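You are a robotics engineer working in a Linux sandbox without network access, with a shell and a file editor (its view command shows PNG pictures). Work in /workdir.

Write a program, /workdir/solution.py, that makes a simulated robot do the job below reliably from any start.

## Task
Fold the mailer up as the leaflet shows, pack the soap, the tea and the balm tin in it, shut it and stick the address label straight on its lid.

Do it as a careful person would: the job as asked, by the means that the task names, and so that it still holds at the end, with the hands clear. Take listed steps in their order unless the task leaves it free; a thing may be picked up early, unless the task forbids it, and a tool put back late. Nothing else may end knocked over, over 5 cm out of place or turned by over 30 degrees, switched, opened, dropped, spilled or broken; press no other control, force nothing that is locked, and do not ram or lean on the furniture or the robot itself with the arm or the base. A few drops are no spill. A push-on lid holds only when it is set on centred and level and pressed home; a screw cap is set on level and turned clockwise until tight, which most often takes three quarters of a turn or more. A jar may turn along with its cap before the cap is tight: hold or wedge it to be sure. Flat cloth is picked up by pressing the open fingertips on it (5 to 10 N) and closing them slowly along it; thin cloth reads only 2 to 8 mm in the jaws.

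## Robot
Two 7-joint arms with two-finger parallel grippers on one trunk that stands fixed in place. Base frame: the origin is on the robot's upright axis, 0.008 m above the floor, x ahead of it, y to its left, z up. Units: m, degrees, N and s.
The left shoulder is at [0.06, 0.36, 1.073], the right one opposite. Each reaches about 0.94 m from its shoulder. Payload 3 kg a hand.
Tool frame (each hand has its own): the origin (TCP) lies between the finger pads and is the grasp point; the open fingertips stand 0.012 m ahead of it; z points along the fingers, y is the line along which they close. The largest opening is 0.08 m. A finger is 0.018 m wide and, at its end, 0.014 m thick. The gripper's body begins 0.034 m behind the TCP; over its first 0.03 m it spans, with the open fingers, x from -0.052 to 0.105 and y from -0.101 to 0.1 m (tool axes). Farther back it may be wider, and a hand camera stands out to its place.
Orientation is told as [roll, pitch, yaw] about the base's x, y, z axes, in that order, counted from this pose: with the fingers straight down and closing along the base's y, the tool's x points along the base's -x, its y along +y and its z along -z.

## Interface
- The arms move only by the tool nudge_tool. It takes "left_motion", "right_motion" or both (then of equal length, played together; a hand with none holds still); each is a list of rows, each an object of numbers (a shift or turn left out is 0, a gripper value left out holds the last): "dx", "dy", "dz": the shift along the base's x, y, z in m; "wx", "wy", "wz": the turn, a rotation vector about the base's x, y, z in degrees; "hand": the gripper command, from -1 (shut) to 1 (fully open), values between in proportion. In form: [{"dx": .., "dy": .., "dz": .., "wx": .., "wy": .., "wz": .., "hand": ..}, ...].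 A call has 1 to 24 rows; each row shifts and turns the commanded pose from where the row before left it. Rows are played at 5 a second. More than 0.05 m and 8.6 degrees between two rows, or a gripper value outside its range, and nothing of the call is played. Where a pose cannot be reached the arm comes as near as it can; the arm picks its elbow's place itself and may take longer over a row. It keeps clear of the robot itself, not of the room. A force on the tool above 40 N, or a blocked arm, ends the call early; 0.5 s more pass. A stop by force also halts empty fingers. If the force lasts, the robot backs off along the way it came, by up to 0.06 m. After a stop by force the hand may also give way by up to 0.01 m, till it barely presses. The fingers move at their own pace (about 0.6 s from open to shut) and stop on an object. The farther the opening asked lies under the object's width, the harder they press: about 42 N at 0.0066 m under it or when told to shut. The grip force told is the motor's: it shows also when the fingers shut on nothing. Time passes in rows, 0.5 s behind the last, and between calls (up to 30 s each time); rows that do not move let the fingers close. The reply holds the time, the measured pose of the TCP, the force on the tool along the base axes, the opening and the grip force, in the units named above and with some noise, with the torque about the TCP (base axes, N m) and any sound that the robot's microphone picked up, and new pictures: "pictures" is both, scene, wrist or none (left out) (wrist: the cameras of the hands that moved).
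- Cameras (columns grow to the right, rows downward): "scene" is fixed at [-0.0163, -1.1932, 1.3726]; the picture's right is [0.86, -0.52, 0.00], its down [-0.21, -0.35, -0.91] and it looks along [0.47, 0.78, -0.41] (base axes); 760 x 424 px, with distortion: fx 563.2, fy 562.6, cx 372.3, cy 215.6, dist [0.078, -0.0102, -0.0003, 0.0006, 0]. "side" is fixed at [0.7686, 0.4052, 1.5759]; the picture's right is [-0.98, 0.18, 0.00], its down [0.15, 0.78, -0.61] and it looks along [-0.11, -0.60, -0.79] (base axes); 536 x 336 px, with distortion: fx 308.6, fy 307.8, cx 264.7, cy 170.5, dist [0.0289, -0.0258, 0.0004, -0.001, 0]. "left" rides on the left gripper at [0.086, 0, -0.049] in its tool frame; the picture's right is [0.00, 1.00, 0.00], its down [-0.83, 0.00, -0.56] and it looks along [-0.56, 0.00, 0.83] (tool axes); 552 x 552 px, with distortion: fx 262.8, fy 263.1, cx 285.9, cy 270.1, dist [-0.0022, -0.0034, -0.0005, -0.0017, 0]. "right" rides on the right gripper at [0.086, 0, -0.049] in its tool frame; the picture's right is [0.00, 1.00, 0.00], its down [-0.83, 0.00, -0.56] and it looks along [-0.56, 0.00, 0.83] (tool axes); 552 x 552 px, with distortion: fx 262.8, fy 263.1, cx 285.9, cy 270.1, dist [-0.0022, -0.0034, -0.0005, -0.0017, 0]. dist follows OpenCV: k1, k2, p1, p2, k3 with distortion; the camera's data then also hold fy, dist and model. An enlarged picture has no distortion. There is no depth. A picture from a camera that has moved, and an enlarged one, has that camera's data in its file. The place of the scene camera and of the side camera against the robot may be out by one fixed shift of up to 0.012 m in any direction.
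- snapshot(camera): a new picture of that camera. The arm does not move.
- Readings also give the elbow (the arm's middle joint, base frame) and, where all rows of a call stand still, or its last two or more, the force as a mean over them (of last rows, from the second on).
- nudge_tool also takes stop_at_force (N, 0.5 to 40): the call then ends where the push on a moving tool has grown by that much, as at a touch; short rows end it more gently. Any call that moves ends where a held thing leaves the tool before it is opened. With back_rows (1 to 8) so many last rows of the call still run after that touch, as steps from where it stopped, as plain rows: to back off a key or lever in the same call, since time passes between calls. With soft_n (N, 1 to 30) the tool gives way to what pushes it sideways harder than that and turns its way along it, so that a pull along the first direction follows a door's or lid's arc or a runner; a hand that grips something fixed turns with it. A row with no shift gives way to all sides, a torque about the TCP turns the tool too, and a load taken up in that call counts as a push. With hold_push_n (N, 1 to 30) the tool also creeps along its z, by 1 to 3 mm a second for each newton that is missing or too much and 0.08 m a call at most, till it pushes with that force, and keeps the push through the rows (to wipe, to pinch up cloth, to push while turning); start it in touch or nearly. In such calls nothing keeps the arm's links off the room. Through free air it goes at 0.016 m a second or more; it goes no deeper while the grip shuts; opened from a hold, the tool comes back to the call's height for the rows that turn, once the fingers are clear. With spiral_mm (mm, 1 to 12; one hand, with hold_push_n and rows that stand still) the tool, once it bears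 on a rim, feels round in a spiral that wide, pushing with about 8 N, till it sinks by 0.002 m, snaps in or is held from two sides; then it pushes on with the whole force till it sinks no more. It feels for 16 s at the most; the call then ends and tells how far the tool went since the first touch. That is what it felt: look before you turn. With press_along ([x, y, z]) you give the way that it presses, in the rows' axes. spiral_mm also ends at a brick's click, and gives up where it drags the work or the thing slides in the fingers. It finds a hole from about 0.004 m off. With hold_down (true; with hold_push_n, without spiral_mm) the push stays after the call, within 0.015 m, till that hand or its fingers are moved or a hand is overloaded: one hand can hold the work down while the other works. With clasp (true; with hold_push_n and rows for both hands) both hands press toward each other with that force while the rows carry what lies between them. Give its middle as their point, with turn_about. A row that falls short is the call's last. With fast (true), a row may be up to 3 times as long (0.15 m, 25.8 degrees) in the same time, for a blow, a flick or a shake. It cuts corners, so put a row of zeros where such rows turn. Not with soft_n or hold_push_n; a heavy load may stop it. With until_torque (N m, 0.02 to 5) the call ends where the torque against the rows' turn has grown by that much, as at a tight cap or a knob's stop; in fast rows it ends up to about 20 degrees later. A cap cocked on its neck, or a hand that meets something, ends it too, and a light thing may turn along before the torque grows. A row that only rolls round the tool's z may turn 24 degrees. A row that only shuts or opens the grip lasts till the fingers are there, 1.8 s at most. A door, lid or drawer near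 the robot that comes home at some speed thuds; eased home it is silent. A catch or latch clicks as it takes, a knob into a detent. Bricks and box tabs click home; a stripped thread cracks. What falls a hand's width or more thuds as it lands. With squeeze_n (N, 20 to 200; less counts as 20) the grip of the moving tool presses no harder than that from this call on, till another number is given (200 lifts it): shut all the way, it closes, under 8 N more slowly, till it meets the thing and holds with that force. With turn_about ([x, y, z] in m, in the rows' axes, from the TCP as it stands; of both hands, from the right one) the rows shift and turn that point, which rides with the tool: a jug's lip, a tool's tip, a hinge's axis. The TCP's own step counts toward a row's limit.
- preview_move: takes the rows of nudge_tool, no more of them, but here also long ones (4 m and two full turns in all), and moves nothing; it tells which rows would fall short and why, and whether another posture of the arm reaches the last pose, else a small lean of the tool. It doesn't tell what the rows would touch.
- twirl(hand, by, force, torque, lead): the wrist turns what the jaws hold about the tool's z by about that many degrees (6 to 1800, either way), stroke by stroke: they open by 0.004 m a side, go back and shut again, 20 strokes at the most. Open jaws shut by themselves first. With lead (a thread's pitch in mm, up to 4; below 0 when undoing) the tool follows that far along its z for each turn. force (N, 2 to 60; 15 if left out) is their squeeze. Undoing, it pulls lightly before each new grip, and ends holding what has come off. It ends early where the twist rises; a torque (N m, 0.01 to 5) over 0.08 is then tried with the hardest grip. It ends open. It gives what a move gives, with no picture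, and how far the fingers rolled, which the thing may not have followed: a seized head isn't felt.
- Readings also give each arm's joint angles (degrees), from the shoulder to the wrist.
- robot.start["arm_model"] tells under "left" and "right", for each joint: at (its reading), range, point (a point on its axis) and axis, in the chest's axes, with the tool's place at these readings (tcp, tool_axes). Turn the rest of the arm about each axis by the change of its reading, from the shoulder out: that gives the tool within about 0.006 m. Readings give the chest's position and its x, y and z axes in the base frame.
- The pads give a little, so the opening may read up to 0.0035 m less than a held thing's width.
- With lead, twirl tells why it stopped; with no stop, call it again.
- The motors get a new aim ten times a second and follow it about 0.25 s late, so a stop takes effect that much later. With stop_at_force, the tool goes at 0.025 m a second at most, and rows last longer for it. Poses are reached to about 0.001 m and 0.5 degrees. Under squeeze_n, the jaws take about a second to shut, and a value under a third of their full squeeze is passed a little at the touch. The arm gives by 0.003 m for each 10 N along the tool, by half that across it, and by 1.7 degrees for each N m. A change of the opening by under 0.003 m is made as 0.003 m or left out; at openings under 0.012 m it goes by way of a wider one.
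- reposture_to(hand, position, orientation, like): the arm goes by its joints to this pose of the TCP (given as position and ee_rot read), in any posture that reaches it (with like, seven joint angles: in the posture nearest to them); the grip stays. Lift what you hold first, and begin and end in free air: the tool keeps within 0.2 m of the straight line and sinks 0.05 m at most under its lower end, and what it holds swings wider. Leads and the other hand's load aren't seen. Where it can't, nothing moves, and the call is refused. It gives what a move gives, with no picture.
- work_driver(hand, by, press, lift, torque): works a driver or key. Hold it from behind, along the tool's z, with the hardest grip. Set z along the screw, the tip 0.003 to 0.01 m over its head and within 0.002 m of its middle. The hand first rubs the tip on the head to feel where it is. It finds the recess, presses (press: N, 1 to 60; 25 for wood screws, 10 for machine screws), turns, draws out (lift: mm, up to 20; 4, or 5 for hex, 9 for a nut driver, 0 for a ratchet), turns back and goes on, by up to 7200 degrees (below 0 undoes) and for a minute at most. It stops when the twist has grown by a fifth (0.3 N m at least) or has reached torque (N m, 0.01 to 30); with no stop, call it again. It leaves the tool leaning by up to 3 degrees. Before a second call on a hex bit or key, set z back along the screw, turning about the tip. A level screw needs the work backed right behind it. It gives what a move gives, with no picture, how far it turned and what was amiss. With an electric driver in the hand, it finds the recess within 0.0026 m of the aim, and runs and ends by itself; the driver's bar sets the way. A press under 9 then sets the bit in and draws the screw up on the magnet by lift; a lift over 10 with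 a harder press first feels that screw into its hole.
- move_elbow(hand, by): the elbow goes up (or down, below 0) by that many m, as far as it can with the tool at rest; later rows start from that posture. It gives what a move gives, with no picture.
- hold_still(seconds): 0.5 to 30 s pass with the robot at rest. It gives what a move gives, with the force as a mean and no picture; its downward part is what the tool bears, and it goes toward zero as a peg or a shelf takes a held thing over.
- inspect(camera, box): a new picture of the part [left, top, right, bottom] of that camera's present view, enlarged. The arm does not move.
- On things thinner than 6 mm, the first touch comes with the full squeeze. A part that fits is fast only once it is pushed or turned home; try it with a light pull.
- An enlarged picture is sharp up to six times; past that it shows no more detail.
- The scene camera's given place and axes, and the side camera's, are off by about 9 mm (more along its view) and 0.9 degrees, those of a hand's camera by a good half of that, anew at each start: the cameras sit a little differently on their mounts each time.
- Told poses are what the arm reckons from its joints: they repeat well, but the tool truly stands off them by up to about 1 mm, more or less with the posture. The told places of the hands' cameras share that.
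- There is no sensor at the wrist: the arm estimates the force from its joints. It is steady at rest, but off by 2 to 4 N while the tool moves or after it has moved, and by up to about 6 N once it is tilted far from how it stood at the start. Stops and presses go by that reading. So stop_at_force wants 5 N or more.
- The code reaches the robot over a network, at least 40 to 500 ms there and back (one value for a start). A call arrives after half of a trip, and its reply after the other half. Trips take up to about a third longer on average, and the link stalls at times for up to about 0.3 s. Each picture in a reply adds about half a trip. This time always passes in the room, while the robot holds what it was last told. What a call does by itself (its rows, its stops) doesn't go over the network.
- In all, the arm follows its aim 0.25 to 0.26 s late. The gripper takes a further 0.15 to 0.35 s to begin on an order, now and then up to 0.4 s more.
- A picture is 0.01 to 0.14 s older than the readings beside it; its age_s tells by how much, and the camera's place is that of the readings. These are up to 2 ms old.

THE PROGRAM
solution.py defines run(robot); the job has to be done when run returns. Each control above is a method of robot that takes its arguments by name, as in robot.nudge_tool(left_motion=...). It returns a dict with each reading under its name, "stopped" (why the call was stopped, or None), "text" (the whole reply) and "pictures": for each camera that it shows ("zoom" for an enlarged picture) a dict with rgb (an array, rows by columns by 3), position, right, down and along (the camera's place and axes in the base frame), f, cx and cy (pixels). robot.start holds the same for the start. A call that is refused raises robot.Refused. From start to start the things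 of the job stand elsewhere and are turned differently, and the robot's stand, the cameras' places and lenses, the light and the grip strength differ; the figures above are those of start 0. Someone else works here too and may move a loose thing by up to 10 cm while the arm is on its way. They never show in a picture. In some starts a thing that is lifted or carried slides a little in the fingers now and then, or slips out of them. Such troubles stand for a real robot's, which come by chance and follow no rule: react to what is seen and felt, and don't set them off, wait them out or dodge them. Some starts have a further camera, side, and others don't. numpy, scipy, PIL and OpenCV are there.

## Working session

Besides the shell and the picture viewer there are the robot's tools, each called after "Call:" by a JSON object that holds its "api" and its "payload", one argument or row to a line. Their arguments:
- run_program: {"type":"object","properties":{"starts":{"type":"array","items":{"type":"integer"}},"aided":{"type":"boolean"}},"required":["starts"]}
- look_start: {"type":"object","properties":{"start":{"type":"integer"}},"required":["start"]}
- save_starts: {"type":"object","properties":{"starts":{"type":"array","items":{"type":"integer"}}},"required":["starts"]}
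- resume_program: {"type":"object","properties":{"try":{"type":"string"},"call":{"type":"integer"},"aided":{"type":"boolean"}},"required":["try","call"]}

Start 0 reads:
time_s: 0.0
left_position: [0.5562, 0.1635, 0.9921]
left_ee_rot: [0.0, 0.0, 0.0]
left_wrist_force: [0.0, 0.0, 0.0]
left_wrist_torque: [0.0, 0.0, 0.0]
left_gripper_width: 0.08
left_finger_force: 0.0
left_joint angles: [14.0, 3.1, 7.6, 127.2, -0.5, 49.8, 22.0]
left_elbow: [0.1533, 0.3251, 1.384]
right_position: [0.4286, -0.3452, 0.9827]
right_ee_rot: [0.0, 0.0, -0.1]
right_wrist_force: [0.0, 0.0, 0.0]
right_wrist_torque: [0.0, 0.0, 0.0]
right_gripper_width: 0.08
right_finger_force: 0.1
right_joint angles: [-2.1, -24.2, 4.6, 157.8, 2.6, 46.3, 0.4]
right_elbow: [0.0059, -0.3509, 1.3951]
chest position: [0.0001, 0.0, 1.0731]
chest axes: [[1.0, 0.0, 0.0], [0.0, 1.0, 0.0], [0.0, 0.0, 1.0]]
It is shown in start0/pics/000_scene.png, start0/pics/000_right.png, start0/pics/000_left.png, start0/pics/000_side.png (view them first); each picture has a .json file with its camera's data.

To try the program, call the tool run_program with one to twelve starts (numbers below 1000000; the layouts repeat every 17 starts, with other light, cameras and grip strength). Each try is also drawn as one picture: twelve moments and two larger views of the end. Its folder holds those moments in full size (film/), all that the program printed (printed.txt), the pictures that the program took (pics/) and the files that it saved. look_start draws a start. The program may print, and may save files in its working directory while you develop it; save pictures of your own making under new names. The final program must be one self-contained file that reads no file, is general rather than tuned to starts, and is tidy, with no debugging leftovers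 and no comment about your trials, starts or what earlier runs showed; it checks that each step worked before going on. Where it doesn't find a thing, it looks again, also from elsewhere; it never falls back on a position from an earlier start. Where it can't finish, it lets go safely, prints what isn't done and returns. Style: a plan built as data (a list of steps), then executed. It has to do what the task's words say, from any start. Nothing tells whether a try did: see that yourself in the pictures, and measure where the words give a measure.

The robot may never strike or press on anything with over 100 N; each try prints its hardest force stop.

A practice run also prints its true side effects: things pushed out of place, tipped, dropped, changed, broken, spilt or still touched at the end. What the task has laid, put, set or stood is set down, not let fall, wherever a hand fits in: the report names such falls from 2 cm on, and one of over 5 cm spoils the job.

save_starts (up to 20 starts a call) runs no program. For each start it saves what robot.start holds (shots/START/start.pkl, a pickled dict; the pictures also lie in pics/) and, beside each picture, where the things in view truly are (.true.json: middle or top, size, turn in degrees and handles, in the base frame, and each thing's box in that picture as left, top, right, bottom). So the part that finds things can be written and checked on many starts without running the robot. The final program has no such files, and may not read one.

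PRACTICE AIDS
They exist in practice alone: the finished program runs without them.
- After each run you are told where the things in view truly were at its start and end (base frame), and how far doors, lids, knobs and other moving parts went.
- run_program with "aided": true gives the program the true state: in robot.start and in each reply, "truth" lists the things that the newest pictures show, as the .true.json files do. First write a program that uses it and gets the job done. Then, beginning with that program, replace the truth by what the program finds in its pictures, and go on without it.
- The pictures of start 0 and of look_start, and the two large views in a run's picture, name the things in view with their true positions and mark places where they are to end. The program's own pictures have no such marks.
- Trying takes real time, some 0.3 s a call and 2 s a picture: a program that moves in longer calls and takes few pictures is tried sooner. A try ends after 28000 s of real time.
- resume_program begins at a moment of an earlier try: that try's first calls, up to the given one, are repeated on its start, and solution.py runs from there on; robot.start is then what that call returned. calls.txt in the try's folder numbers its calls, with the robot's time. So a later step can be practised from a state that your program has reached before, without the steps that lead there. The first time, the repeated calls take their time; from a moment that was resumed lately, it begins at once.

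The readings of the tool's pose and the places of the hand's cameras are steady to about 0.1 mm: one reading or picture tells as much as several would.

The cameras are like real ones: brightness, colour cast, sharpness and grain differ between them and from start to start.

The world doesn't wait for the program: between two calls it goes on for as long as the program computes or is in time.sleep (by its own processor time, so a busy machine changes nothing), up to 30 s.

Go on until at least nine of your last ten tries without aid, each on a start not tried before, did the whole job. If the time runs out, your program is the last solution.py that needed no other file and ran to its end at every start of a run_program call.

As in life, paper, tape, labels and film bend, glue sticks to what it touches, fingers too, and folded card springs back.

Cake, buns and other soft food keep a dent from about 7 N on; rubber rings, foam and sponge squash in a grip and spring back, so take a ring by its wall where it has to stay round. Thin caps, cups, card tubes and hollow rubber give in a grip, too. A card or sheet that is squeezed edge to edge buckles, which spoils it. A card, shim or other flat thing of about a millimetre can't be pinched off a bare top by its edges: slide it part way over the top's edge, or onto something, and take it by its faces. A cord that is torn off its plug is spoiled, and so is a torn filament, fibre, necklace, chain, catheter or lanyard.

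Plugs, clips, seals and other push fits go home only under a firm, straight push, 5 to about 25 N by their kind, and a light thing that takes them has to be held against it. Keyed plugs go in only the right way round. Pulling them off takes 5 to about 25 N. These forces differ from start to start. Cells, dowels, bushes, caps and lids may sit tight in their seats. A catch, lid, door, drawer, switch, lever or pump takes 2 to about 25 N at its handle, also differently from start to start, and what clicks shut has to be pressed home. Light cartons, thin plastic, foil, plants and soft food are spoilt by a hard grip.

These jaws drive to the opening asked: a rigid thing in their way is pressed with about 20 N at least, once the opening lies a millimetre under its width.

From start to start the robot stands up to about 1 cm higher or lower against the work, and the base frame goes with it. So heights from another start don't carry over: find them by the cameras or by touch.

```bash
cd /workdir; ls -laR . | head -50; cat start0/pics/*.json; nproc; free -g; python3 -c "import cv2,scipy,numpy;print(cv2.__version__,scipy.__version__,numpy.__version__)"
```

```text
.:
total 16
drwxr-xr-x  4 agent agent 4096 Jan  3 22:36 .
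drwxr-xr-x 22 root  root  4096 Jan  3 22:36 ..
drwxr-xr-x  2 agent agent 4096 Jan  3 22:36 pics
drwxr-xr-x  3 agent agent 4096 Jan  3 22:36 start0

./pics:
total 8
drwxr-xr-x 2 agent agent 4096 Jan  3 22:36 .
drwxr-xr-x 4 agent agent 4096 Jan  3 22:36 ..

./start0:
total 12
drwxr-xr-x 3 agent agent 4096 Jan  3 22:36 .
drwxr-xr-x 4 agent agent 4096 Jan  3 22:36 ..
drwxr-xr-x 2 agent agent 4096 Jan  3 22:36 pics

./start0/pics:
total 1612
drwxr-xr-x 2 agent agent   4096 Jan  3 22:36 .
drwxr-xr-x 3 agent agent   4096 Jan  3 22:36 ..
-rw-r--r-- 1 agent agent    278 Jan  1  1970 000_left.json
-rw-r--r-- 1 agent agent 457943 Jan  1  1970 000_left.png
-rw-r--r-- 1 agent agent    275 Jan  1  1970 000_right.json
-rw-r--r-- 1 agent agent 387478 Jan  1  1970 000_right.png
-rw-r--r-- 1 agent agent    278 Jan  1  1970 000_scene.json
-rw-r--r-- 1 agent agent 492734 Jan  1  1970 000_scene.png
-rw-r--r-- 1 agent agent    276 Jan  1  1970 000_side.json
-rw-r--r-- 1 agent agent 281534 Jan  1  1970 000_side.png
{"position": [0.4708, 0.1633, 1.0421], "right": [0.0009, 1.0, -0.0004], "down": [0.8268, -0.0005, 0.5626], "along": [0.5626, -0.0008, -0.8268], "f": 262.8, "cx": 285.9, "cy": 270.1, "fy": 263.1, "dist": [-0.0022, -0.0034, -0.0005, -0.0017, 0], "model": "radial", "age_s": 0.025}{"position": [0.3415, -0.3452, 1.0325], "right": [0.0023, 1.0, 0.0004], "down": [0.8258, -0.0021, 0.564], "along": [0.564, -0.001, -0.8258], "f": 262.8, "cx": 285.9, "cy": 270.1, "fy": 263.1, "dist": [-0.0022, -0.0034, -0.0005, -0.0017, 0], "model": "radial", "age_s": 0.029}{"position": [-0.0163, -1.1932, 1.3726], "right": [0.8564, -0.5164, 0.0], "down": [-0.2108, -0.3496, -0.9129], "along": [0.4714, 0.7818, -0.4082], "f": 563.2, "cx": 372.3, "cy": 215.6, "fy": 562.6, "dist": [0.078, -0.0102, -0.0003, 0.0006,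 0], "model": "radial", "age_s": 0.043}{"position": [0.7686, 0.4052, 1.5759], "right": [-0.9829, 0.1843, 0.0], "down": [0.1461, 0.7792, -0.6096], "along": [-0.1123, -0.5991, -0.7927], "f": 308.6, "cx": 264.7, "cy": 170.5, "fy": 307.8, "dist": [0.0289, -0.0258, 0.0004, -0.001, 0], "model": "radial", "age_s": 0.022}2
               total        used        free      shared  buff/cache   available
Mem:               3           0           3           0           0           3
Swap:              0           0           0
4.12.0 1.16.1 2.3.5
```

View /workdir/start0/pics/000_scene.png

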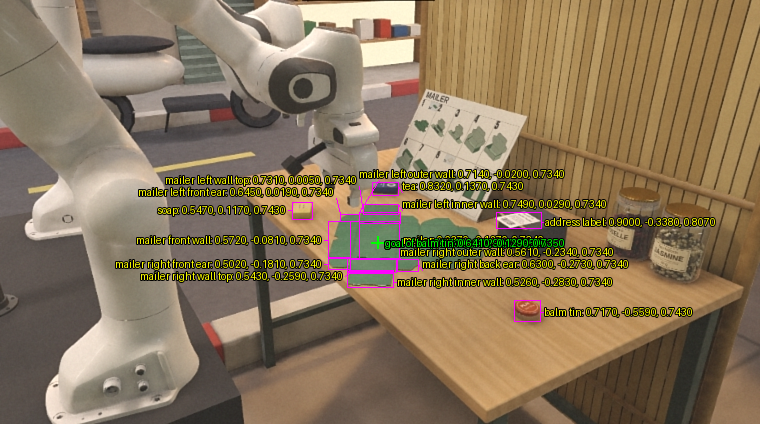

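View /workdir/start0/pics/000_right.png

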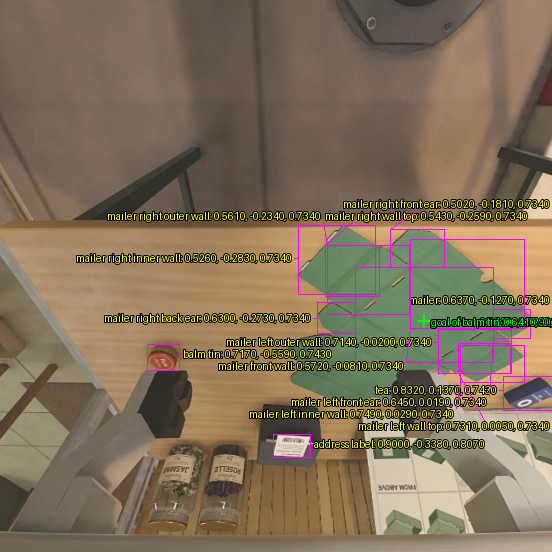

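View /workdir/start0/pics/000_left.png

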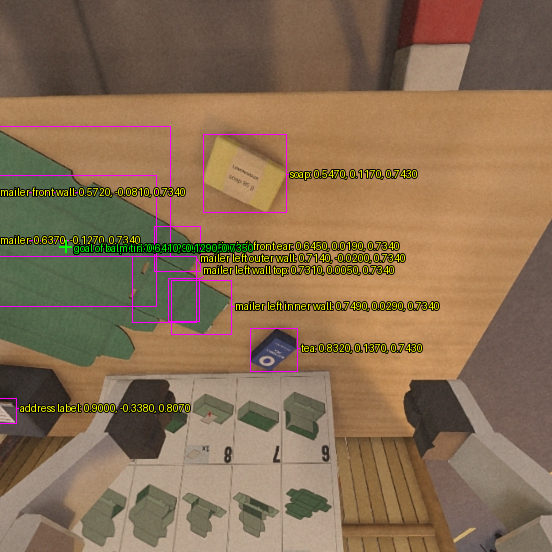

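View /workdir/start0/pics/000_side.png

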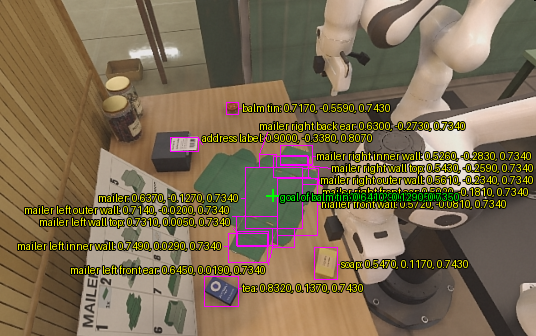

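Call:
{"api": "save_starts", "payload": {
  "starts": [0,1,2,3,4,5,6,7,8,9,10,11,12,13,14,15,16]
}}

```text
shots/0: start.pkl, pics/000_scene.true.json, pics/000_right.true.json, pics/000_left.true.json, pics/000_side.true.json
shots/1: start.pkl, pics/000_scene.true.json, pics/000_right.true.json, pics/000_left.true.json, pics/000_side.true.json
shots/2: start.pkl, pics/000_scene.true.json, pics/000_right.true.json, pics/000_left.true.json, pics/000_side.true.json
shots/3: start.pkl, pics/000_scene.true.json, pics/000_right.true.json, pics/000_left.true.json, pics/000_side.true.json
shots/4: start.pkl, pics/000_scene.true.json, pics/000_right.true.json, pics/000_left.true.json, pics/000_side.true.json
shots/5: start.pkl, pics/000_scene.true.json, pics/000_right.true.json, pics/000_left.true.json, pics/000_side.true.json
shots/6: start.pkl, pics/000_scene.true.json, pics/000_right.true.json, pics/000_left.true.json, pics/000_side.true.json
shots/7: start.pkl, pics/000_scene.true.json, pics/000_right.true.json, pics/000_left.true.json, pics/000_side.true.json
shots/8: start.pkl, pics/000_scene.true.json, pics/000_right.true.json, pics/000_left.true.json, pics/000_side.true.json
shots/9: start.pkl, pics/000_scene.true.json, pics/000_right.true.json, pics/000_left.true.json, pics/000_side.true.json
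shots/10: start.pkl, pics/000_scene.true.json, pics/000_right.true.json, pics/000_left.true.json, pics/000_side.true.json
shots/11: start.pkl, pics/000_scene.true.json, pics/000_right.true.json, pics/000_left.true.json, pics/000_side.true.json
shots/12: start.pkl, pics/000_scene.true.json, pics/000_right.true.json, pics/000_left.true.json, pics/000_side.true.json
shots/13: start.pkl, pics/000_scene.true.json, pics/000_right.true.json, pics/000_left.true.json, pics/000_side.true.json
shots/14: start.pkl, pics/000_scene.true.json, pics/000_right.true.json, pics/000_left.true.json, pics/000_side.true.json
shots/15: start.pkl, pics/000_scene.true.json, pics/000_right.true.json, pics/000_left.true.json, pics/000_side.true.json
shots/16: start.pkl, pics/000_scene.true.json, pics/000_right.true.json, pics/000_left.true.json, pics/000_side.true.json
```

```bash
cd /workdir; ls shots/0 shots/0/pics; cat shots/0/pics/000_side.true.json; python3 -c "
import pickle
s=pickle.load(open('shots/0/start.pkl','rb'))
for k,v in s.items():
    if k=='pictures':
        for c,p in v.items(): print(c,{a:(b if a!='rgb' else b.shape) for a,b in p.items()})
    else: print(k,v)
"
```

```text
shots/0:
pics
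start.pkl

shots/0/pics:
000_left.json
000_left.png
000_left.true.json
000_right.json
000_right.png
000_right.true.json
000_scene.json
000_scene.png
000_scene.true.json
000_side.json
000_side.png
000_side.true.json
{"time_s": 0.0, "things": [{"name": "mailer", "centre": [0.637, -0.127, 0.734], "size": [0.206, 0.105, 0.003], "yaw": -126.0, "tilt": 0, "foot_top_z": [0.732, 0.735], "box": [245, 167, 302, 228]}, {"name": "soap", "centre": [0.547, 0.117, 0.743], "size": [0.076, 0.05, 0.022], "yaw": 62.0, "tilt": 0, "foot_top_z": [0.732, 0.754], "box": [314, 247, 337, 279]}, {"name": "mailer inside", "top": [0.641, -0.129, 0.735], "size": [0.162, 0.078], "yaw": -126.0}, {"name": "tea", "centre": [0.832, 0.137, 0.743], "size": [0.042, 0.075, 0.022], "yaw": -127.0, "tilt": 0, "foot_top_z": [0.732, 0.754], "box": [204, 276, 238, 306]}, {"name": "balm tin", "centre": [0.717, -0.559, 0.743], "size": [0.048, 0.048, 0.021], "yaw": 5.0, "tilt": 0, "foot_top_z": [0.732, 0.753], "box": [226, 102, 238, 114]}, {"name": "address label", "centre": [0.9, -0.338, 0.807], "size": [0.06, 0.085, 0.0], "yaw": -98.0, "tilt": 0, "foot_top_z": [0.807, 0.808], "box": [170, 137, 198, 151]}, {"name": "mailer right inner wall", "centre": [0.526, -0.283, 0.734], "handles": [[0.514, -0.299, 0.734]], "moves": "turns", "axis": [-0.81, 0.58, 0.0], "pivot": [0.541, -0.261, 0.734], "now": 0.0, "shut_open": [90.0, 0.0], "box": [280, 145, 312, 164]}, {"name": "mailer right wall top", "centre": [0.543, -0.259, 0.734], "moves": "turns", "axis": [-0.81, 0.58, 0.0], "pivot": [0.545, -0.256, 0.734], "now": 0.0, "shut_open": [90.0, 0.0], "box": [280, 155, 307, 165]}, {"name": "mailer right outer wall", "centre": [0.561, -0.234, 0.734], "moves": "turns", "axis": [-0.81, 0.58, 0.0], "pivot": [0.577, -0.211, 0.734], "now":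 -0.0, "shut_open": [90.0, 0.0], "box": [273, 156, 308, 177]}, {"name": "mailer right front ear", "centre": [0.502, -0.181, 0.734], "handles": [[0.495, -0.198, 0.734]], "moves": "turns", "axis": [-0.81, 0.58, 0.0], "pivot": [0.514, -0.161, 0.734], "now": -0.0, "shut_open": [90.0, 0.0], "box": [302, 168, 318, 184]}, {"name": "mailer left front ear", "centre": [0.645, 0.019, 0.734], "handles": [[0.658, 0.031, 0.734]], "moves": "turns", "axis": [0.81, -0.58, 0.0], "pivot": [0.63, 0.001, 0.734], "now": -0.0, "shut_open": [90.0, 0.0], "box": [272, 228, 294, 247]}, {"name": "mailer right back ear", "centre": [0.63, -0.273, 0.734], "handles": [[0.617, -0.285, 0.734]], "moves": "turns", "axis": [-0.81, 0.58, 0.0], "pivot": [0.645, -0.255, 0.734], "now": 0.0, "shut_open": [90.0, 0.0], "box": [259, 154, 276, 167]}, {"name": "mailer left inner wall", "centre": [0.749, 0.029, 0.734], "handles": [[0.76, 0.045, 0.734]], "moves": "turns", "axis": [0.81, -0.58, 0.0], "pivot": [0.733, 0.007, 0.734], "now": 0.0, "shut_open": [90.0, 0.0], "box": [228, 233, 267, 262]}, {"name": "mailer left wall top", "centre": [0.731, 0.005, 0.734], "moves": "turns", "axis": [0.81, -0.58, 0.0], "pivot": [0.729, 0.002, 0.734], "now": 0.0, "shut_open": [90.0, 0.0], "box": [237, 231, 268, 246]}, {"name": "mailer left outer wall", "centre": [0.714, -0.02, 0.734], "moves": "turns", "axis": [0.81, -0.58, 0.0], "pivot": [0.697, -0.043, 0.734], "now": -0.0, "shut_open": [90.0, 0.0], "box": [236, 216, 277, 245]}, {"name": "mailer front wall", "centre": [0.572, -0.081, 0.734], "moves": "turns", "axis": [0.58, 0.81, 0.0], "pivot": [0.595, -0.097, 0.734], "now": -0.0, "shut_open": [90.0, 0.0], "box": [277, 178, 317, 235]}]}stopped None
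text time_s: 0.0
left_position: [0.5562, 0.1635, 0.9921]
left_ee_rot: [0.0, 0.0, 0.0]
left_wrist_force: [0.0, 0.0, 0.0]
left_wrist_torque: [0.0, 0.0, 0.0]
left_gripper_width: 0.08
left_finger_force: 0.0
left_joint angles: [14.0, 3.1, 7.6, 127.2, -0.5, 49.8, 22.0]
left_elbow: [0.1533, 0.3251, 1.384]
right_position: [0.4286, -0.3452, 0.9827]
right_ee_rot: [0.0, 0.0, -0.1]
right_wrist_force: [0.0, 0.0, 0.0]
right_wrist_torque: [0.0, 0.0, 0.0]
right_gripper_width: 0.08
right_finger_force: 0.1
right_joint angles: [-2.1, -24.2, 4.6, 157.8, 2.6, 46.3, 0.4]
right_elbow: [0.0059, -0.3509, 1.3951]
chest position: [0.0001, 0.0, 1.0731]
chest axes: [[1.0, 0.0, 0.0], [0.0, 1.0, 0.0], [0.0, 0.0, 1.0]]
time_s 0.0
left_position [0.5562, 0.1635, 0.9921]
left_ee_rot [0.0, 0.0, 0.0]
left_wrist_force [0.0, 0.0, 0.0]
left_wrist_torque [0.0, 0.0, 0.0]
left_gripper_width 0.08
left_finger_force 0.0
left_joint angles [14.0, 3.1, 7.6, 127.2, -0.5, 49.8, 22.0]
left_elbow [0.1533, 0.3251, 1.384]
right_position [0.4286, -0.3452, 0.9827]
right_ee_rot [0.0, 0.0, -0.1]
right_wrist_force [0.0, 0.0, 0.0]
right_wrist_torque [0.0, 0.0, 0.0]
right_gripper_width 0.08
right_finger_force 0.1
right_joint angles [-2.1, -24.2, 4.6, 157.8, 2.6, 46.3, 0.4]
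right_elbow [0.0059, -0.3509, 1.3951]
chest position [0.0001, 0.0, 1.0731]
chest axes [[1.0, 0.0, 0.0], [0.0, 1.0, 0.0], [0.0, 0.0, 1.0]]
scene {'position': array([-0.0163, -1.1932,  1.3726]), 'right': array([ 0.8564, -0.5164,  0.    ]), 'down': array([-0.2108, -0.3496, -0.9129]), 'along': array([ 0.4714,  0.7818, -0.4082]), 'f': 563.2, 'cx': 372.3, 'cy': 215.6, 'fy': 562.6, 'dist': array([ 0.078 , -0.0102, -0.0003,  0.0006,  0.    ]), 'model': 'radial', 'age_s': 0.043, 'rgb': (424, 760, 3)}
right {'position': array([ 0.3415, -0.3452,  1.0325]), 'right': array([2.3e-03, 1.0e+00, 4.0e-04]), 'down': array([ 0.8258, -0.0021,  0.564 ]), 'along': array([ 0.564 , -0.001 , -0.8258]), 'f': 262.8, 'cx': 285.9, 'cy': 270.1, 'fy': 263.1, 'dist': array([-0.0022, -0.0034, -0.0005, -0.0017,  0.    ]), 'model': 'radial', 'age_s': 0.029, 'rgb': (552, 552, 3)}
left {'position': array([0.4708, 0.1633, 1.0421]), 'right': array([ 9.e-04,  1.e+00, -4.e-04]), 'down': array([ 8.268e-01, -5.000e-04,  5.626e-01]), 'along': array([ 5.626e-01, -8.000e-04, -8.268e-01]), 'f': 262.8, 'cx': 285.9, 'cy': 270.1, 'fy': 263.1, 'dist': array([-0.0022, -0.0034, -0.0005, -0.0017,  0.    ]), 'model': 'radial', 'age_s': 0.025, 'rgb': (552, 552, 3)}
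side {'position': array([0.7686, 0.4052, 1.5759]), 'right': array([-0.9829,  0.1843,  0.    ]), 'down': array([ 0.1461,  0.7792, -0.6096]), 'along': array([-0.1123, -0.5991, -0.7927]), 'f': 308.6, 'cx': 264.7, 'cy': 170.5, 'fy': 307.8, 'dist': array([ 0.0289, -0.0258,  0.0004, -0.001 ,  0.    ]), 'model': 'radial', 'age_s': 0.022, 'rgb': (336, 536, 3)}
arm_model {'left': {'at': [14.05, 3.07, 7.61, 127.16, -0.5, 49.83, 21.99], 'range': [[-164.0, 164.0], [-99.0, 99.0], [-164.0, 164.0], [6.0, 174.0], [-164.0, 164.0], [-33.0, 179.0], [-209.0, 119.0]], 'point': [[0.06, 0.36, 0.0], [0.06, 0.36, 0.0], [0.0764, 0.3559, 0.3155], [0.153, 0.3255, 0.3112], [0.4746, 0.1964, 0.1263], [0.4746, 0.1964, 0.1263], [0.5561, 0.1635, 0.0192]], 'axis': [[0.0, 0.0, -1.0], [0.2428, 0.9701, 0.0], [-0.052, 0.013, -0.9986], [0.3689, 0.9294, -0.0071], [-0.7082, 0.286, 0.6455], [0.3742, 0.9274, -0.0004], [0.0006, 0.0002, 1.0]], 'slides': [False, False, False, False, False, False, False], 'tcp': [0.5561, 0.1634, -0.0808], 'tool_axes': [[-1.0, -0.0004, 0.0006], [-0.0004, 1.0, -0.0002], [-0.0006, -0.0002, -1.0]]}, 'right': {'at': [-2.05, -24.23, 4.56, 157.82, 2.62, 46.32, 0.35], 'range': [[-164.0, 164.0], [-99.0, 99.0], [-164.0, 164.0], [6.0, 174.0], [-164.0, 164.0], [-33.0, 179.0], [-209.0, 119.0]], 'point': [[0.06, -0.36, 0.0], [0.06, -0.36, 0.0], [-0.0696, -0.3554, 0.2882], [0.0056, -0.3515, 0.3219], [0.3404, -0.3459, 0.1166], [0.3404, -0.3459, 0.1166], [0.4285, -0.3454, 0.0097]], 'axis': [[0.0, 0.0, 1.0], [0.0358, 0.9994, 0.0], [-0.4101, 0.0147, 0.9119], [-0.0367, 0.9988, -0.0326], [0.7238, 0.0041, -0.69], [-0.0051, 1.0, 0.0005], [0.0008, 0.0005, -1.0]], 'slides': [False, False, False, False, False, False, False], 'tcp': [0.4286, -0.3453, -0.0903], 'tool_axes': [[-1.0, 0.0011, -0.0008], [0.0011, 1.0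, 0.0005], [0.0008, 0.0005, -1.0]]}}
```

```bash
cd /workdir; cat > /tmp/a.py <<'E'
import json,glob,pickle
for s in range(17):
    T={}
    for f in glob.glob(f'shots/{s}/pics/*.true.json'):
        for t in json.load(open(f))['things']: T[t['name']]=t
    st=pickle.load(open(f'shots/{s}/start.pkl','rb'))
    print('---',s,st['left_position'],st['right_position'],st['left_ee_rot'],st['right_ee_rot'],list(st['pictures']), st['chest position'])
    for n,t in T.items():
        if 'moves' not in t: print('  ',n,t.get('centre',t.get('top')),t.get('size'),t.get('yaw'),t.get('tilt'),t.get('foot_top_z'))
    print('  ',[n[7:] for n in T if 'moves' in T[n]])
E
python3 /tmp/a.py
python3 -c "
from PIL import Image
for cam in ['scene','side']:
    ims=[Image.open(f'/workdir/shots/{s}/pics/000_{cam}.png').resize((570,318)) for s in range(17)]
    W=Image.new('RGB',(570*3,318*6))
    for i,im in enumerate(ims): W.paste(im,(570*(i%3),318*(i//3)))
    W.save(f'/tmp/{cam}.png')
"
```

```text
--- 0 [0.5562, 0.1635, 0.9921] [0.4286, -0.3452, 0.9827] [0.0, 0.0, 0.0] [0.0, 0.0, -0.1] ['scene', 'right', 'left', 'side'] [0.0001, 0.0, 1.0731]
   mailer [0.637, -0.127, 0.734] [0.206, 0.105, 0.003] -126.0 0 [0.732, 0.735]
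   soap [0.547, 0.117, 0.743] [0.076, 0.05, 0.022] 62.0 0 [0.732, 0.754]
   mailer inside [0.641, -0.129, 0.735] [0.162, 0.078] -126.0 None None
   tea [0.832, 0.137, 0.743] [0.042, 0.075, 0.022] -127.0 0 [0.732, 0.754]
   balm tin [0.717, -0.559, 0.743] [0.048, 0.048, 0.021] 5.0 0 [0.732, 0.753]
   address label [0.9, -0.338, 0.807] [0.06, 0.085, 0.0] -98.0 0 [0.807, 0.808]
   ['right inner wall', 'right wall top', 'right outer wall', 'right front ear', 'left front ear', 'right back ear', 'left inner wall', 'left wall top', 'left outer wall', 'front wall']
--- 1 [0.6629, 0.2243, 1.0407] [0.5622, -0.317, 0.9858] [0.0, 0.0, 0.0] [0.0, 0.0, -0.1] ['scene', 'right', 'left', 'side'] [-0.0, 0.0001, 1.073]
   mailer [0.606, -0.031, 0.748] [0.206, 0.105, 0.003] -91.0 0 [0.746, 0.749]
   soap [0.709, 0.263, 0.757] [0.076, 0.05, 0.022] -150.0 0 [0.746, 0.768]
   mailer inside [0.61, -0.031, 0.749] [0.162, 0.078] -91.0 None None
   tea [0.624, 0.271, 0.757] [0.042, 0.075, 0.022] -8.0 0 [0.746, 0.768]
   balm tin [0.58, -0.352, 0.757] [0.048, 0.048, 0.021] -156.0 0 [0.746, 0.767]
   address label [0.864, -0.393, 0.821] [0.06, 0.085, 0.0] -107.0 0 [0.821, 0.822]
   ['right inner wall', 'right wall top', 'right outer wall', 'right front ear', 'left inner wall', 'left wall top', 'right back ear', 'left back ear', 'left outer wall', 'left lid wing']
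--- 2 [0.5105, 0.2345, 1.0869] [0.652, -0.2401, 1.0678] [0.0, 0.0, -0.1] [0.0, 0.0, 0.0] ['scene', 'right', 'left', 'side'] [-0.0, -0.0002, 1.0731]
   mailer [0.414, 0.06, 0.749] [0.206, 0.105, 0.003] -94.0 0 [0.747, 0.75]
   soap [0.577, 0.354, 0.758] [0.076, 0.05, 0.022] -23.0 0 [0.747, 0.769]
   mailer inside [0.418, 0.06, 0.75] [0.162, 0.078] -94.0 None None
   tea [0.57, 0.253, 0.758] [0.042, 0.075, 0.022] -89.0 0 [0.747, 0.769]
   balm tin [0.618, -0.204, 0.758] [0.048, 0.048, 0.021] 29.0 0 [0.747, 0.768]
   address label [0.512, -0.326, 0.822] [0.06, 0.085, 0.0] -103.0 0 [0.822, 0.823]
   label feeder [0.551, -0.335, 0.785] [0.12, 0.118, 0.075] -103.0 0 [0.747, 0.822]
   ['left back ear', 'left inner wall', 'left wall top', 'left outer wall', 'left lid wing', 'right lid wing', 'left front ear', 'back wall', 'lid']
--- 3 [0.5652, 0.139, 1.0403] [0.5709, -0.3459, 1.0398] [0.0, 0.0, 0.0] [0.0, 0.0, 0.1] ['scene', 'right', 'left', 'side'] [-0.0001, -0.0, 1.0729]
   mailer [0.441, -0.097, 0.734] [0.206, 0.105, 0.003] -113.0 0 [0.732, 0.735]
   soap [0.481, 0.225, 0.743] [0.076, 0.05, 0.022] 98.0 0 [0.732, 0.754]
   mailer inside [0.445, -0.099, 0.735] [0.162, 0.078] -113.0 None None
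   tea [0.47, 0.327, 0.743] [0.042, 0.075, 0.022] -155.0 0 [0.732, 0.754]
   balm tin [0.47, -0.493, 0.743] [0.048, 0.048, 0.021] 102.0 0 [0.732, 0.753]
   address label [0.653, -0.361, 0.807] [0.06, 0.085, 0.0] -67.0 0 [0.807, 0.808]
   label feeder [0.69, -0.345, 0.77] [0.12, 0.118, 0.075] -67.0 0 [0.732, 0.807]
   leaflet [0.816, 0.218, 0.865] [0.42, 0.193, 0.265] -75.0 0 [0.732, 0.998]
   ['left inner wall', 'right lid wing', 'left wall top', 'left outer wall', 'right back ear', 'left back ear', 'left front ear', 'tuck flap']
--- 4 [0.4768, 0.1904, 1.0432] [0.4842, -0.2693, 1.0071] [0.0, 0.1, 0.1] [0.0, 0.0, 0.0] ['scene', 'right', 'left', 'side'] [0.0001, 0.0001, 1.0729]
   mailer [0.642, -0.071, 0.751] [0.206, 0.105, 0.003] -21.0 0 [0.749, 0.752]
   soap [0.519, 0.134, 0.76] [0.076, 0.05, 0.022] 52.0 0 [0.749, 0.771]
   mailer inside [0.644, -0.068, 0.752] [0.162, 0.078] -21.0 None None
   tea [0.48, 0.281, 0.76] [0.042, 0.075, 0.022] -155.0 0 [0.749, 0.771]
   balm tin [0.658, -0.254, 0.76] [0.048, 0.048, 0.021] 151.0 0 [0.749, 0.77]
   address label [0.832, -0.342, 0.824] [0.06, 0.085, 0.0] -119.0 0 [0.824, 0.825]
   ['left front ear', 'front wall', 'left lid wing', 'left back ear', 'left inner wall', 'left wall top', 'left outer wall', 'right front ear', 'lid', 'tuck flap']
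--- 5 [0.4855, -0.0128, 1.0199] [0.4425, -0.4591, 1.0757] [0.0, 0.0, -0.1] [0.0, 0.0, 0.0] ['scene', 'right', 'left', 'side'] [-0.0, -0.0001, 1.073]
   mailer [0.576, -0.229, 0.743] [0.206, 0.105, 0.003] 83.0 0 [0.741, 0.744]
   soap [0.496, 0.232, 0.752] [0.076, 0.05, 0.022] 160.0 0 [0.741, 0.763]
   mailer inside [0.572, -0.229, 0.744] [0.162, 0.078] 83.0 None None
   tea [0.497, 0.066, 0.752] [0.042, 0.075, 0.022] 123.0 0 [0.741, 0.763]
   balm tin [0.419, -0.465, 0.752] [0.048, 0.048, 0.021] 24.0 0 [0.741, 0.762]
   address label [0.738, -0.513, 0.816] [0.06, 0.085, 0.0] -99.0 0 [0.815, 0.817]
   ['right back ear', 'right lid wing', 'right inner wall', 'right wall top', 'right outer wall', 'back wall', 'lid', 'right front ear', 'left inner wall', 'left back ear']
--- 6 [0.6004, 0.1465, 1.0723] [0.5428, -0.2402, 1.0477] [0.0, 0.1, 0.0] [0.0, 0.0, -0.1] ['scene', 'right', 'left', 'side'] [0.0001, -0.0, 1.073]
   mailer [0.525, -0.009, 0.74] [0.206, 0.105, 0.003] -77.0 0 [0.739, 0.742]
   soap [0.759, 0.18, 0.75] [0.076, 0.05, 0.022] 14.0 0 [0.739, 0.761]
   mailer inside [0.529, -0.008, 0.742] [0.162, 0.078] -77.0 None None
   tea [0.713, 0.336, 0.75] [0.042, 0.075, 0.022] 36.0 0 [0.739, 0.761]
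   balm tin [0.721, -0.476, 0.749] [0.048, 0.048, 0.021] -101.0 0 [0.739, 0.76]
   address label [0.842, -0.363, 0.814] [0.06, 0.085, 0.0] -98.0 0 [0.813, 0.815]
   ['right inner wall', 'right wall top', 'right outer wall', 'right front ear', 'left back ear', 'left lid wing', 'right back ear', 'left outer wall', 'left wall top', 'left inner wall']
--- 7 [0.5653, 0.1581, 0.9917] [0.5293, -0.237, 1.0246] [0.0, -0.1, -0.1] [0.0, 0.0, 0.0] ['scene', 'right', 'left', 'side'] [-0.0, -0.0001, 1.0729]
   mailer [0.73, -0.053, 0.735] [0.206, 0.105, 0.003] 115.0 0 [0.734, 0.737]
   soap [0.497, 0.368, 0.745] [0.076, 0.05, 0.022] -31.0 0 [0.734, 0.756]
   mailer inside [0.726, -0.054, 0.737] [0.162, 0.078] 115.0 None None
   tea [0.704, 0.217, 0.745] [0.042, 0.075, 0.022] -63.0 0 [0.734, 0.756]
   balm tin [0.493, -0.37, 0.744] [0.048, 0.048, 0.021] 41.0 0 [0.734, 0.755]
   address label [0.669, -0.365, 0.809] [0.06, 0.085, 0.0] -61.0 0 [0.808, 0.81]
   label feeder [0.705, -0.345, 0.771] [0.12, 0.118, 0.075] -61.0 0 [0.734, 0.809]
   ['right inner wall', 'right wall top', 'right back ear', 'right outer wall', 'tuck flap', 'left lid wing', 'right lid wing', 'lid', 'right front ear']
--- 8 [0.4813, 0.0626, 1.0069] [0.5216, -0.3684, 1.0497] [0.0, 0.0, 0.0] [0.0, -0.1, -0.1] ['scene', 'right', 'left', 'side'] [-0.0, -0.0001, 1.073]
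   mailer [0.625, -0.158, 0.736] [0.206, 0.105, 0.003] -55.0 0 [0.735, 0.738]
   soap [0.538, 0.168, 0.746] [0.076, 0.05, 0.022] -120.0 0 [0.735, 0.757]
   mailer inside [0.629, -0.156, 0.738] [0.162, 0.078] -55.0 None None
   tea [0.708, 0.154, 0.746] [0.042, 0.075, 0.022] -131.0 0 [0.735, 0.757]
   balm tin [0.601, -0.423, 0.745] [0.048, 0.048, 0.021] -12.0 0 [0.735, 0.756]
   address label [0.783, -0.531, 0.81] [0.06, 0.085, 0.0] -67.0 0 [0.809, 0.811]
   ['left inner wall', 'left wall top', 'left outer wall', 'left back ear', 'left front ear', 'right front ear', 'left lid wing', 'front wall', 'right outer wall', 'right wall top']
--- 9 [0.5548, 0.1271, 0.9912] [0.5026, -0.3092, 0.9836] [0.0, 0.0, -0.1] [0.0, -0.1, 0.0] ['scene', 'right', 'left', 'side'] [0.0001, 0.0001, 1.0732]
   mailer [0.554, -0.116, 0.745] [0.206, 0.105, 0.003] 98.0 0 [0.743, 0.746]
   soap [0.677, 0.214, 0.754] [0.076, 0.05, 0.022] -165.0 0 [0.743, 0.765]
   mailer inside [0.551, -0.117, 0.746] [0.162, 0.078] 98.0 None None
   tea [0.506, 0.309, 0.754] [0.042, 0.075, 0.022] -176.0 0 [0.743, 0.765]
   balm tin [0.414, -0.363, 0.754] [0.048, 0.048, 0.021] 80.0 0 [0.743, 0.764]
   address label [0.654, -0.417, 0.818] [0.06, 0.085, 0.0] -82.0 0 [0.817, 0.819]
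   ['left back ear', 'left inner wall', 'left wall top', 'right inner wall', 'left outer wall', 'left lid wing', 'right wall top', 'right outer wall', 'right front ear', 'left front ear']
--- 10 [0.6719, 0.0339, 1.0398] [0.5379, -0.4447, 1.066] [0.0, 0.0, -0.1] [0.0, -0.1, 0.0] ['scene', 'right', 'left', 'side'] [-0.0001, -0.0001, 1.0729]
   mailer [0.493, -0.151, 0.739] [0.206, 0.105, 0.003] -107.0 0 [0.737, 0.74]
   soap [0.494, 0.229, 0.748] [0.076, 0.05, 0.022] -35.0 0 [0.737, 0.759]
   mailer inside [0.497, -0.152, 0.74] [0.162, 0.078] -107.0 None None
   tea [0.648, 0.1, 0.748] [0.042, 0.075, 0.022] -177.0 0 [0.737, 0.759]
   balm tin [0.393, -0.474, 0.748] [0.048, 0.048, 0.021] 167.0 0 [0.737, 0.758]
   address label [0.617, -0.407, 0.812] [0.06, 0.085, 0.0] -110.0 0 [0.812, 0.813]
   leaflet [0.845, 0.16, 0.87] [0.42, 0.193, 0.265] -94.0 0 [0.737, 1.003]
   label feeder [0.655, -0.421, 0.775] [0.12, 0.118, 0.075] -110.0 0 [0.737, 0.812]
   ['left back ear', 'left inner wall', 'left lid wing', 'left wall top', 'left outer wall', 'right inner wall', 'right back ear', 'right lid wing']
--- 11 [0.667, 0.1423, 1.0495] [0.6079, -0.2717, 1.088] [0.0, 0.0, 0.0] [0.0, 0.0, 0.0] ['scene', 'right', 'left', 'side'] [0.0, 0.0002, 1.0729]
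   mailer [0.604, -0.078, 0.747] [0.206, 0.105, 0.003] -146.0 0 [0.745, 0.748]
   soap [0.803, 0.237, 0.756] [0.076, 0.05, 0.022] 65.0 0 [0.745, 0.767]
   mailer inside [0.606, -0.081, 0.748] [0.162, 0.078] -146.0 None None
   tea [0.597, 0.367, 0.756] [0.042, 0.075, 0.022] -47.0 0 [0.745, 0.767]
   balm tin [0.553, -0.455, 0.756] [0.048, 0.048, 0.021] -34.0 0 [0.745, 0.766]
   address label [0.799, -0.372, 0.821] [0.06, 0.085, 0.0] -61.0 0 [0.82, 0.821]
   ['left front ear', 'left wall top', 'left inner wall', 'left outer wall', 'right lid wing', 'right back ear', 'front wall', 'lid', 'tuck flap', 'back wall']
--- 12 [0.4849, -0.0139, 1.0062] [0.5, -0.4614, 1.0416] [0.0, 0.0, 0.0] [0.0, 0.0, 0.0] ['scene', 'right', 'left', 'side'] [0.0001, -0.0002, 1.0731]
   mailer [0.611, -0.223, 0.744] [0.206, 0.105, 0.003] 154.0 0 [0.743, 0.746]
   soap [0.533, 0.028, 0.754] [0.076, 0.05, 0.022] -64.0 0 [0.743, 0.765]
   mailer inside [0.609, -0.226, 0.746] [0.162, 0.078] 154.0 None None
   tea [0.615, 0.195, 0.754] [0.042, 0.075, 0.022] -162.0 0 [0.743, 0.765]
   balm tin [0.495, -0.636, 0.753] [0.048, 0.048, 0.021] -111.0 0 [0.743, 0.764]
   address label [0.724, -0.475, 0.818] [0.06, 0.085, 0.0] -127.0 0 [0.817, 0.819]
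   ['right front ear', 'right inner wall', 'right wall top', 'tuck flap', 'right outer wall', 'lid', 'left lid wing', 'right lid wing', 'front wall', 'right back ear']
--- 13 [0.48, 0.0669, 1.0431] [0.508, -0.4679, 0.9838] [0.0, 0.1, -0.1] [0.0, 0.0, -0.1] ['scene', 'right', 'left', 'side'] [-0.0, 0.0, 1.0728]
   mailer [0.638, -0.206, 0.737] [0.206, 0.105, 0.003] -81.0 0 [0.735, 0.738]
   soap [0.755, 0.089, 0.746] [0.076, 0.05, 0.022] -4.0 0 [0.735, 0.757]
   mailer inside [0.642, -0.206, 0.738] [0.162, 0.078] -81.0 None None
   tea [0.702, 0.293, 0.746] [0.042, 0.075, 0.022] -117.0 0 [0.735, 0.757]
   balm tin [0.605, -0.535, 0.746] [0.048, 0.048, 0.021] 63.0 0 [0.735, 0.756]
   address label [0.738, -0.465, 0.81] [0.06, 0.085, 0.0] -82.0 0 [0.81, 0.811]
   label feeder [0.778, -0.46, 0.773] [0.12, 0.118, 0.075] -82.0 0 [0.735, 0.81]
   ['right front ear', 'right inner wall', 'right wall top', 'right outer wall', 'left inner wall', 'left wall top', 'left front ear', 'front wall', 'left outer wall']
--- 14 [0.6098, 0.1581, 1.0364] [0.4505, -0.2659, 1.007] [0.0, 0.0, 0.0] [0.0, 0.0, 0.0] ['scene', 'right', 'left', 'side'] [-0.0, 0.0002, 1.073]
   mailer [0.48, -0.118, 0.748] [0.206, 0.105, 0.003] -87.0 0 [0.746, 0.749]
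   soap [0.663, 0.097, 0.757] [0.076, 0.05, 0.022] 120.0 0 [0.746, 0.768]
   mailer inside [0.484, -0.118, 0.749] [0.162, 0.078] -87.0 None None
   tea [0.532, 0.264, 0.757] [0.042, 0.075, 0.022] -77.0 0 [0.746, 0.768]
   balm tin [0.372, -0.417, 0.757] [0.048, 0.048, 0.021] -132.0 0 [0.746, 0.767]
   address label [0.704, -0.471, 0.821] [0.06, 0.085, 0.0] -77.0 0 [0.821, 0.822]
   ['right outer wall', 'right wall top', 'right front ear', 'right inner wall', 'right back ear', 'front wall', 'back wall', 'right lid wing', 'left lid wing', 'left back ear']
--- 15 [0.4067, 0.0553, 1.064] [0.4574, -0.2575, 1.059] [0.0, 0.0, 0.0] [-0.1, 0.0, 0.1] ['scene', 'right', 'left', 'side'] [0.0001, -0.0001, 1.0731]
   mailer [0.647, -0.155, 0.733] [0.206, 0.105, 0.003] -1.0 0 [0.732, 0.735]
   soap [0.563, 0.153, 0.743] [0.076, 0.05, 0.022] -77.0 0 [0.732, 0.754]
   mailer inside [0.648, -0.151, 0.735] [0.162, 0.078] -1.0 None None
   tea [0.764, 0.209, 0.743] [0.042, 0.075, 0.022] -60.0 0 [0.732, 0.754]
   balm tin [0.639, -0.331, 0.742] [0.048, 0.048, 0.021] 17.0 0 [0.732, 0.753]
   address label [0.814, -0.453, 0.807] [0.06, 0.085, 0.0] -118.0 0 [0.806, 0.808]
   ['left front ear', 'left inner wall', 'left wall top', 'left outer wall', 'left lid wing', 'left back ear', 'front wall', 'tuck flap', 'lid', 'back wall']
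--- 16 [0.5733, 0.222, 1.062] [0.4924, -0.2094, 1.0837] [0.0, 0.0, 0.0] [0.0, 0.2, -0.1] ['scene', 'right', 'left', 'side'] [0.0001, 0.0001, 1.0731]
   mailer [0.497, -0.028, 0.751] [0.206, 0.105, 0.003] -44.0 0 [0.749, 0.752]
   soap [0.465, 0.227, 0.76] [0.076, 0.05, 0.022] -18.0 0 [0.749, 0.771]
   mailer inside [0.5, -0.026, 0.752] [0.162, 0.078] -44.0 None None
   tea [0.588, 0.318, 0.76] [0.042, 0.075, 0.022] -118.0 0 [0.749, 0.771]
   balm tin [0.689, -0.314, 0.76] [0.048, 0.048, 0.021] -113.0 0 [0.749, 0.77]
   address label [0.591, -0.479, 0.824] [0.06, 0.085, 0.0] -111.0 0 [0.824, 0.825]
   ['left lid wing', 'tuck flap', 'right front ear', 'lid', 'left back ear', 'right outer wall', 'front wall', 'right wall top', 'right inner wall', 'back wall']
```

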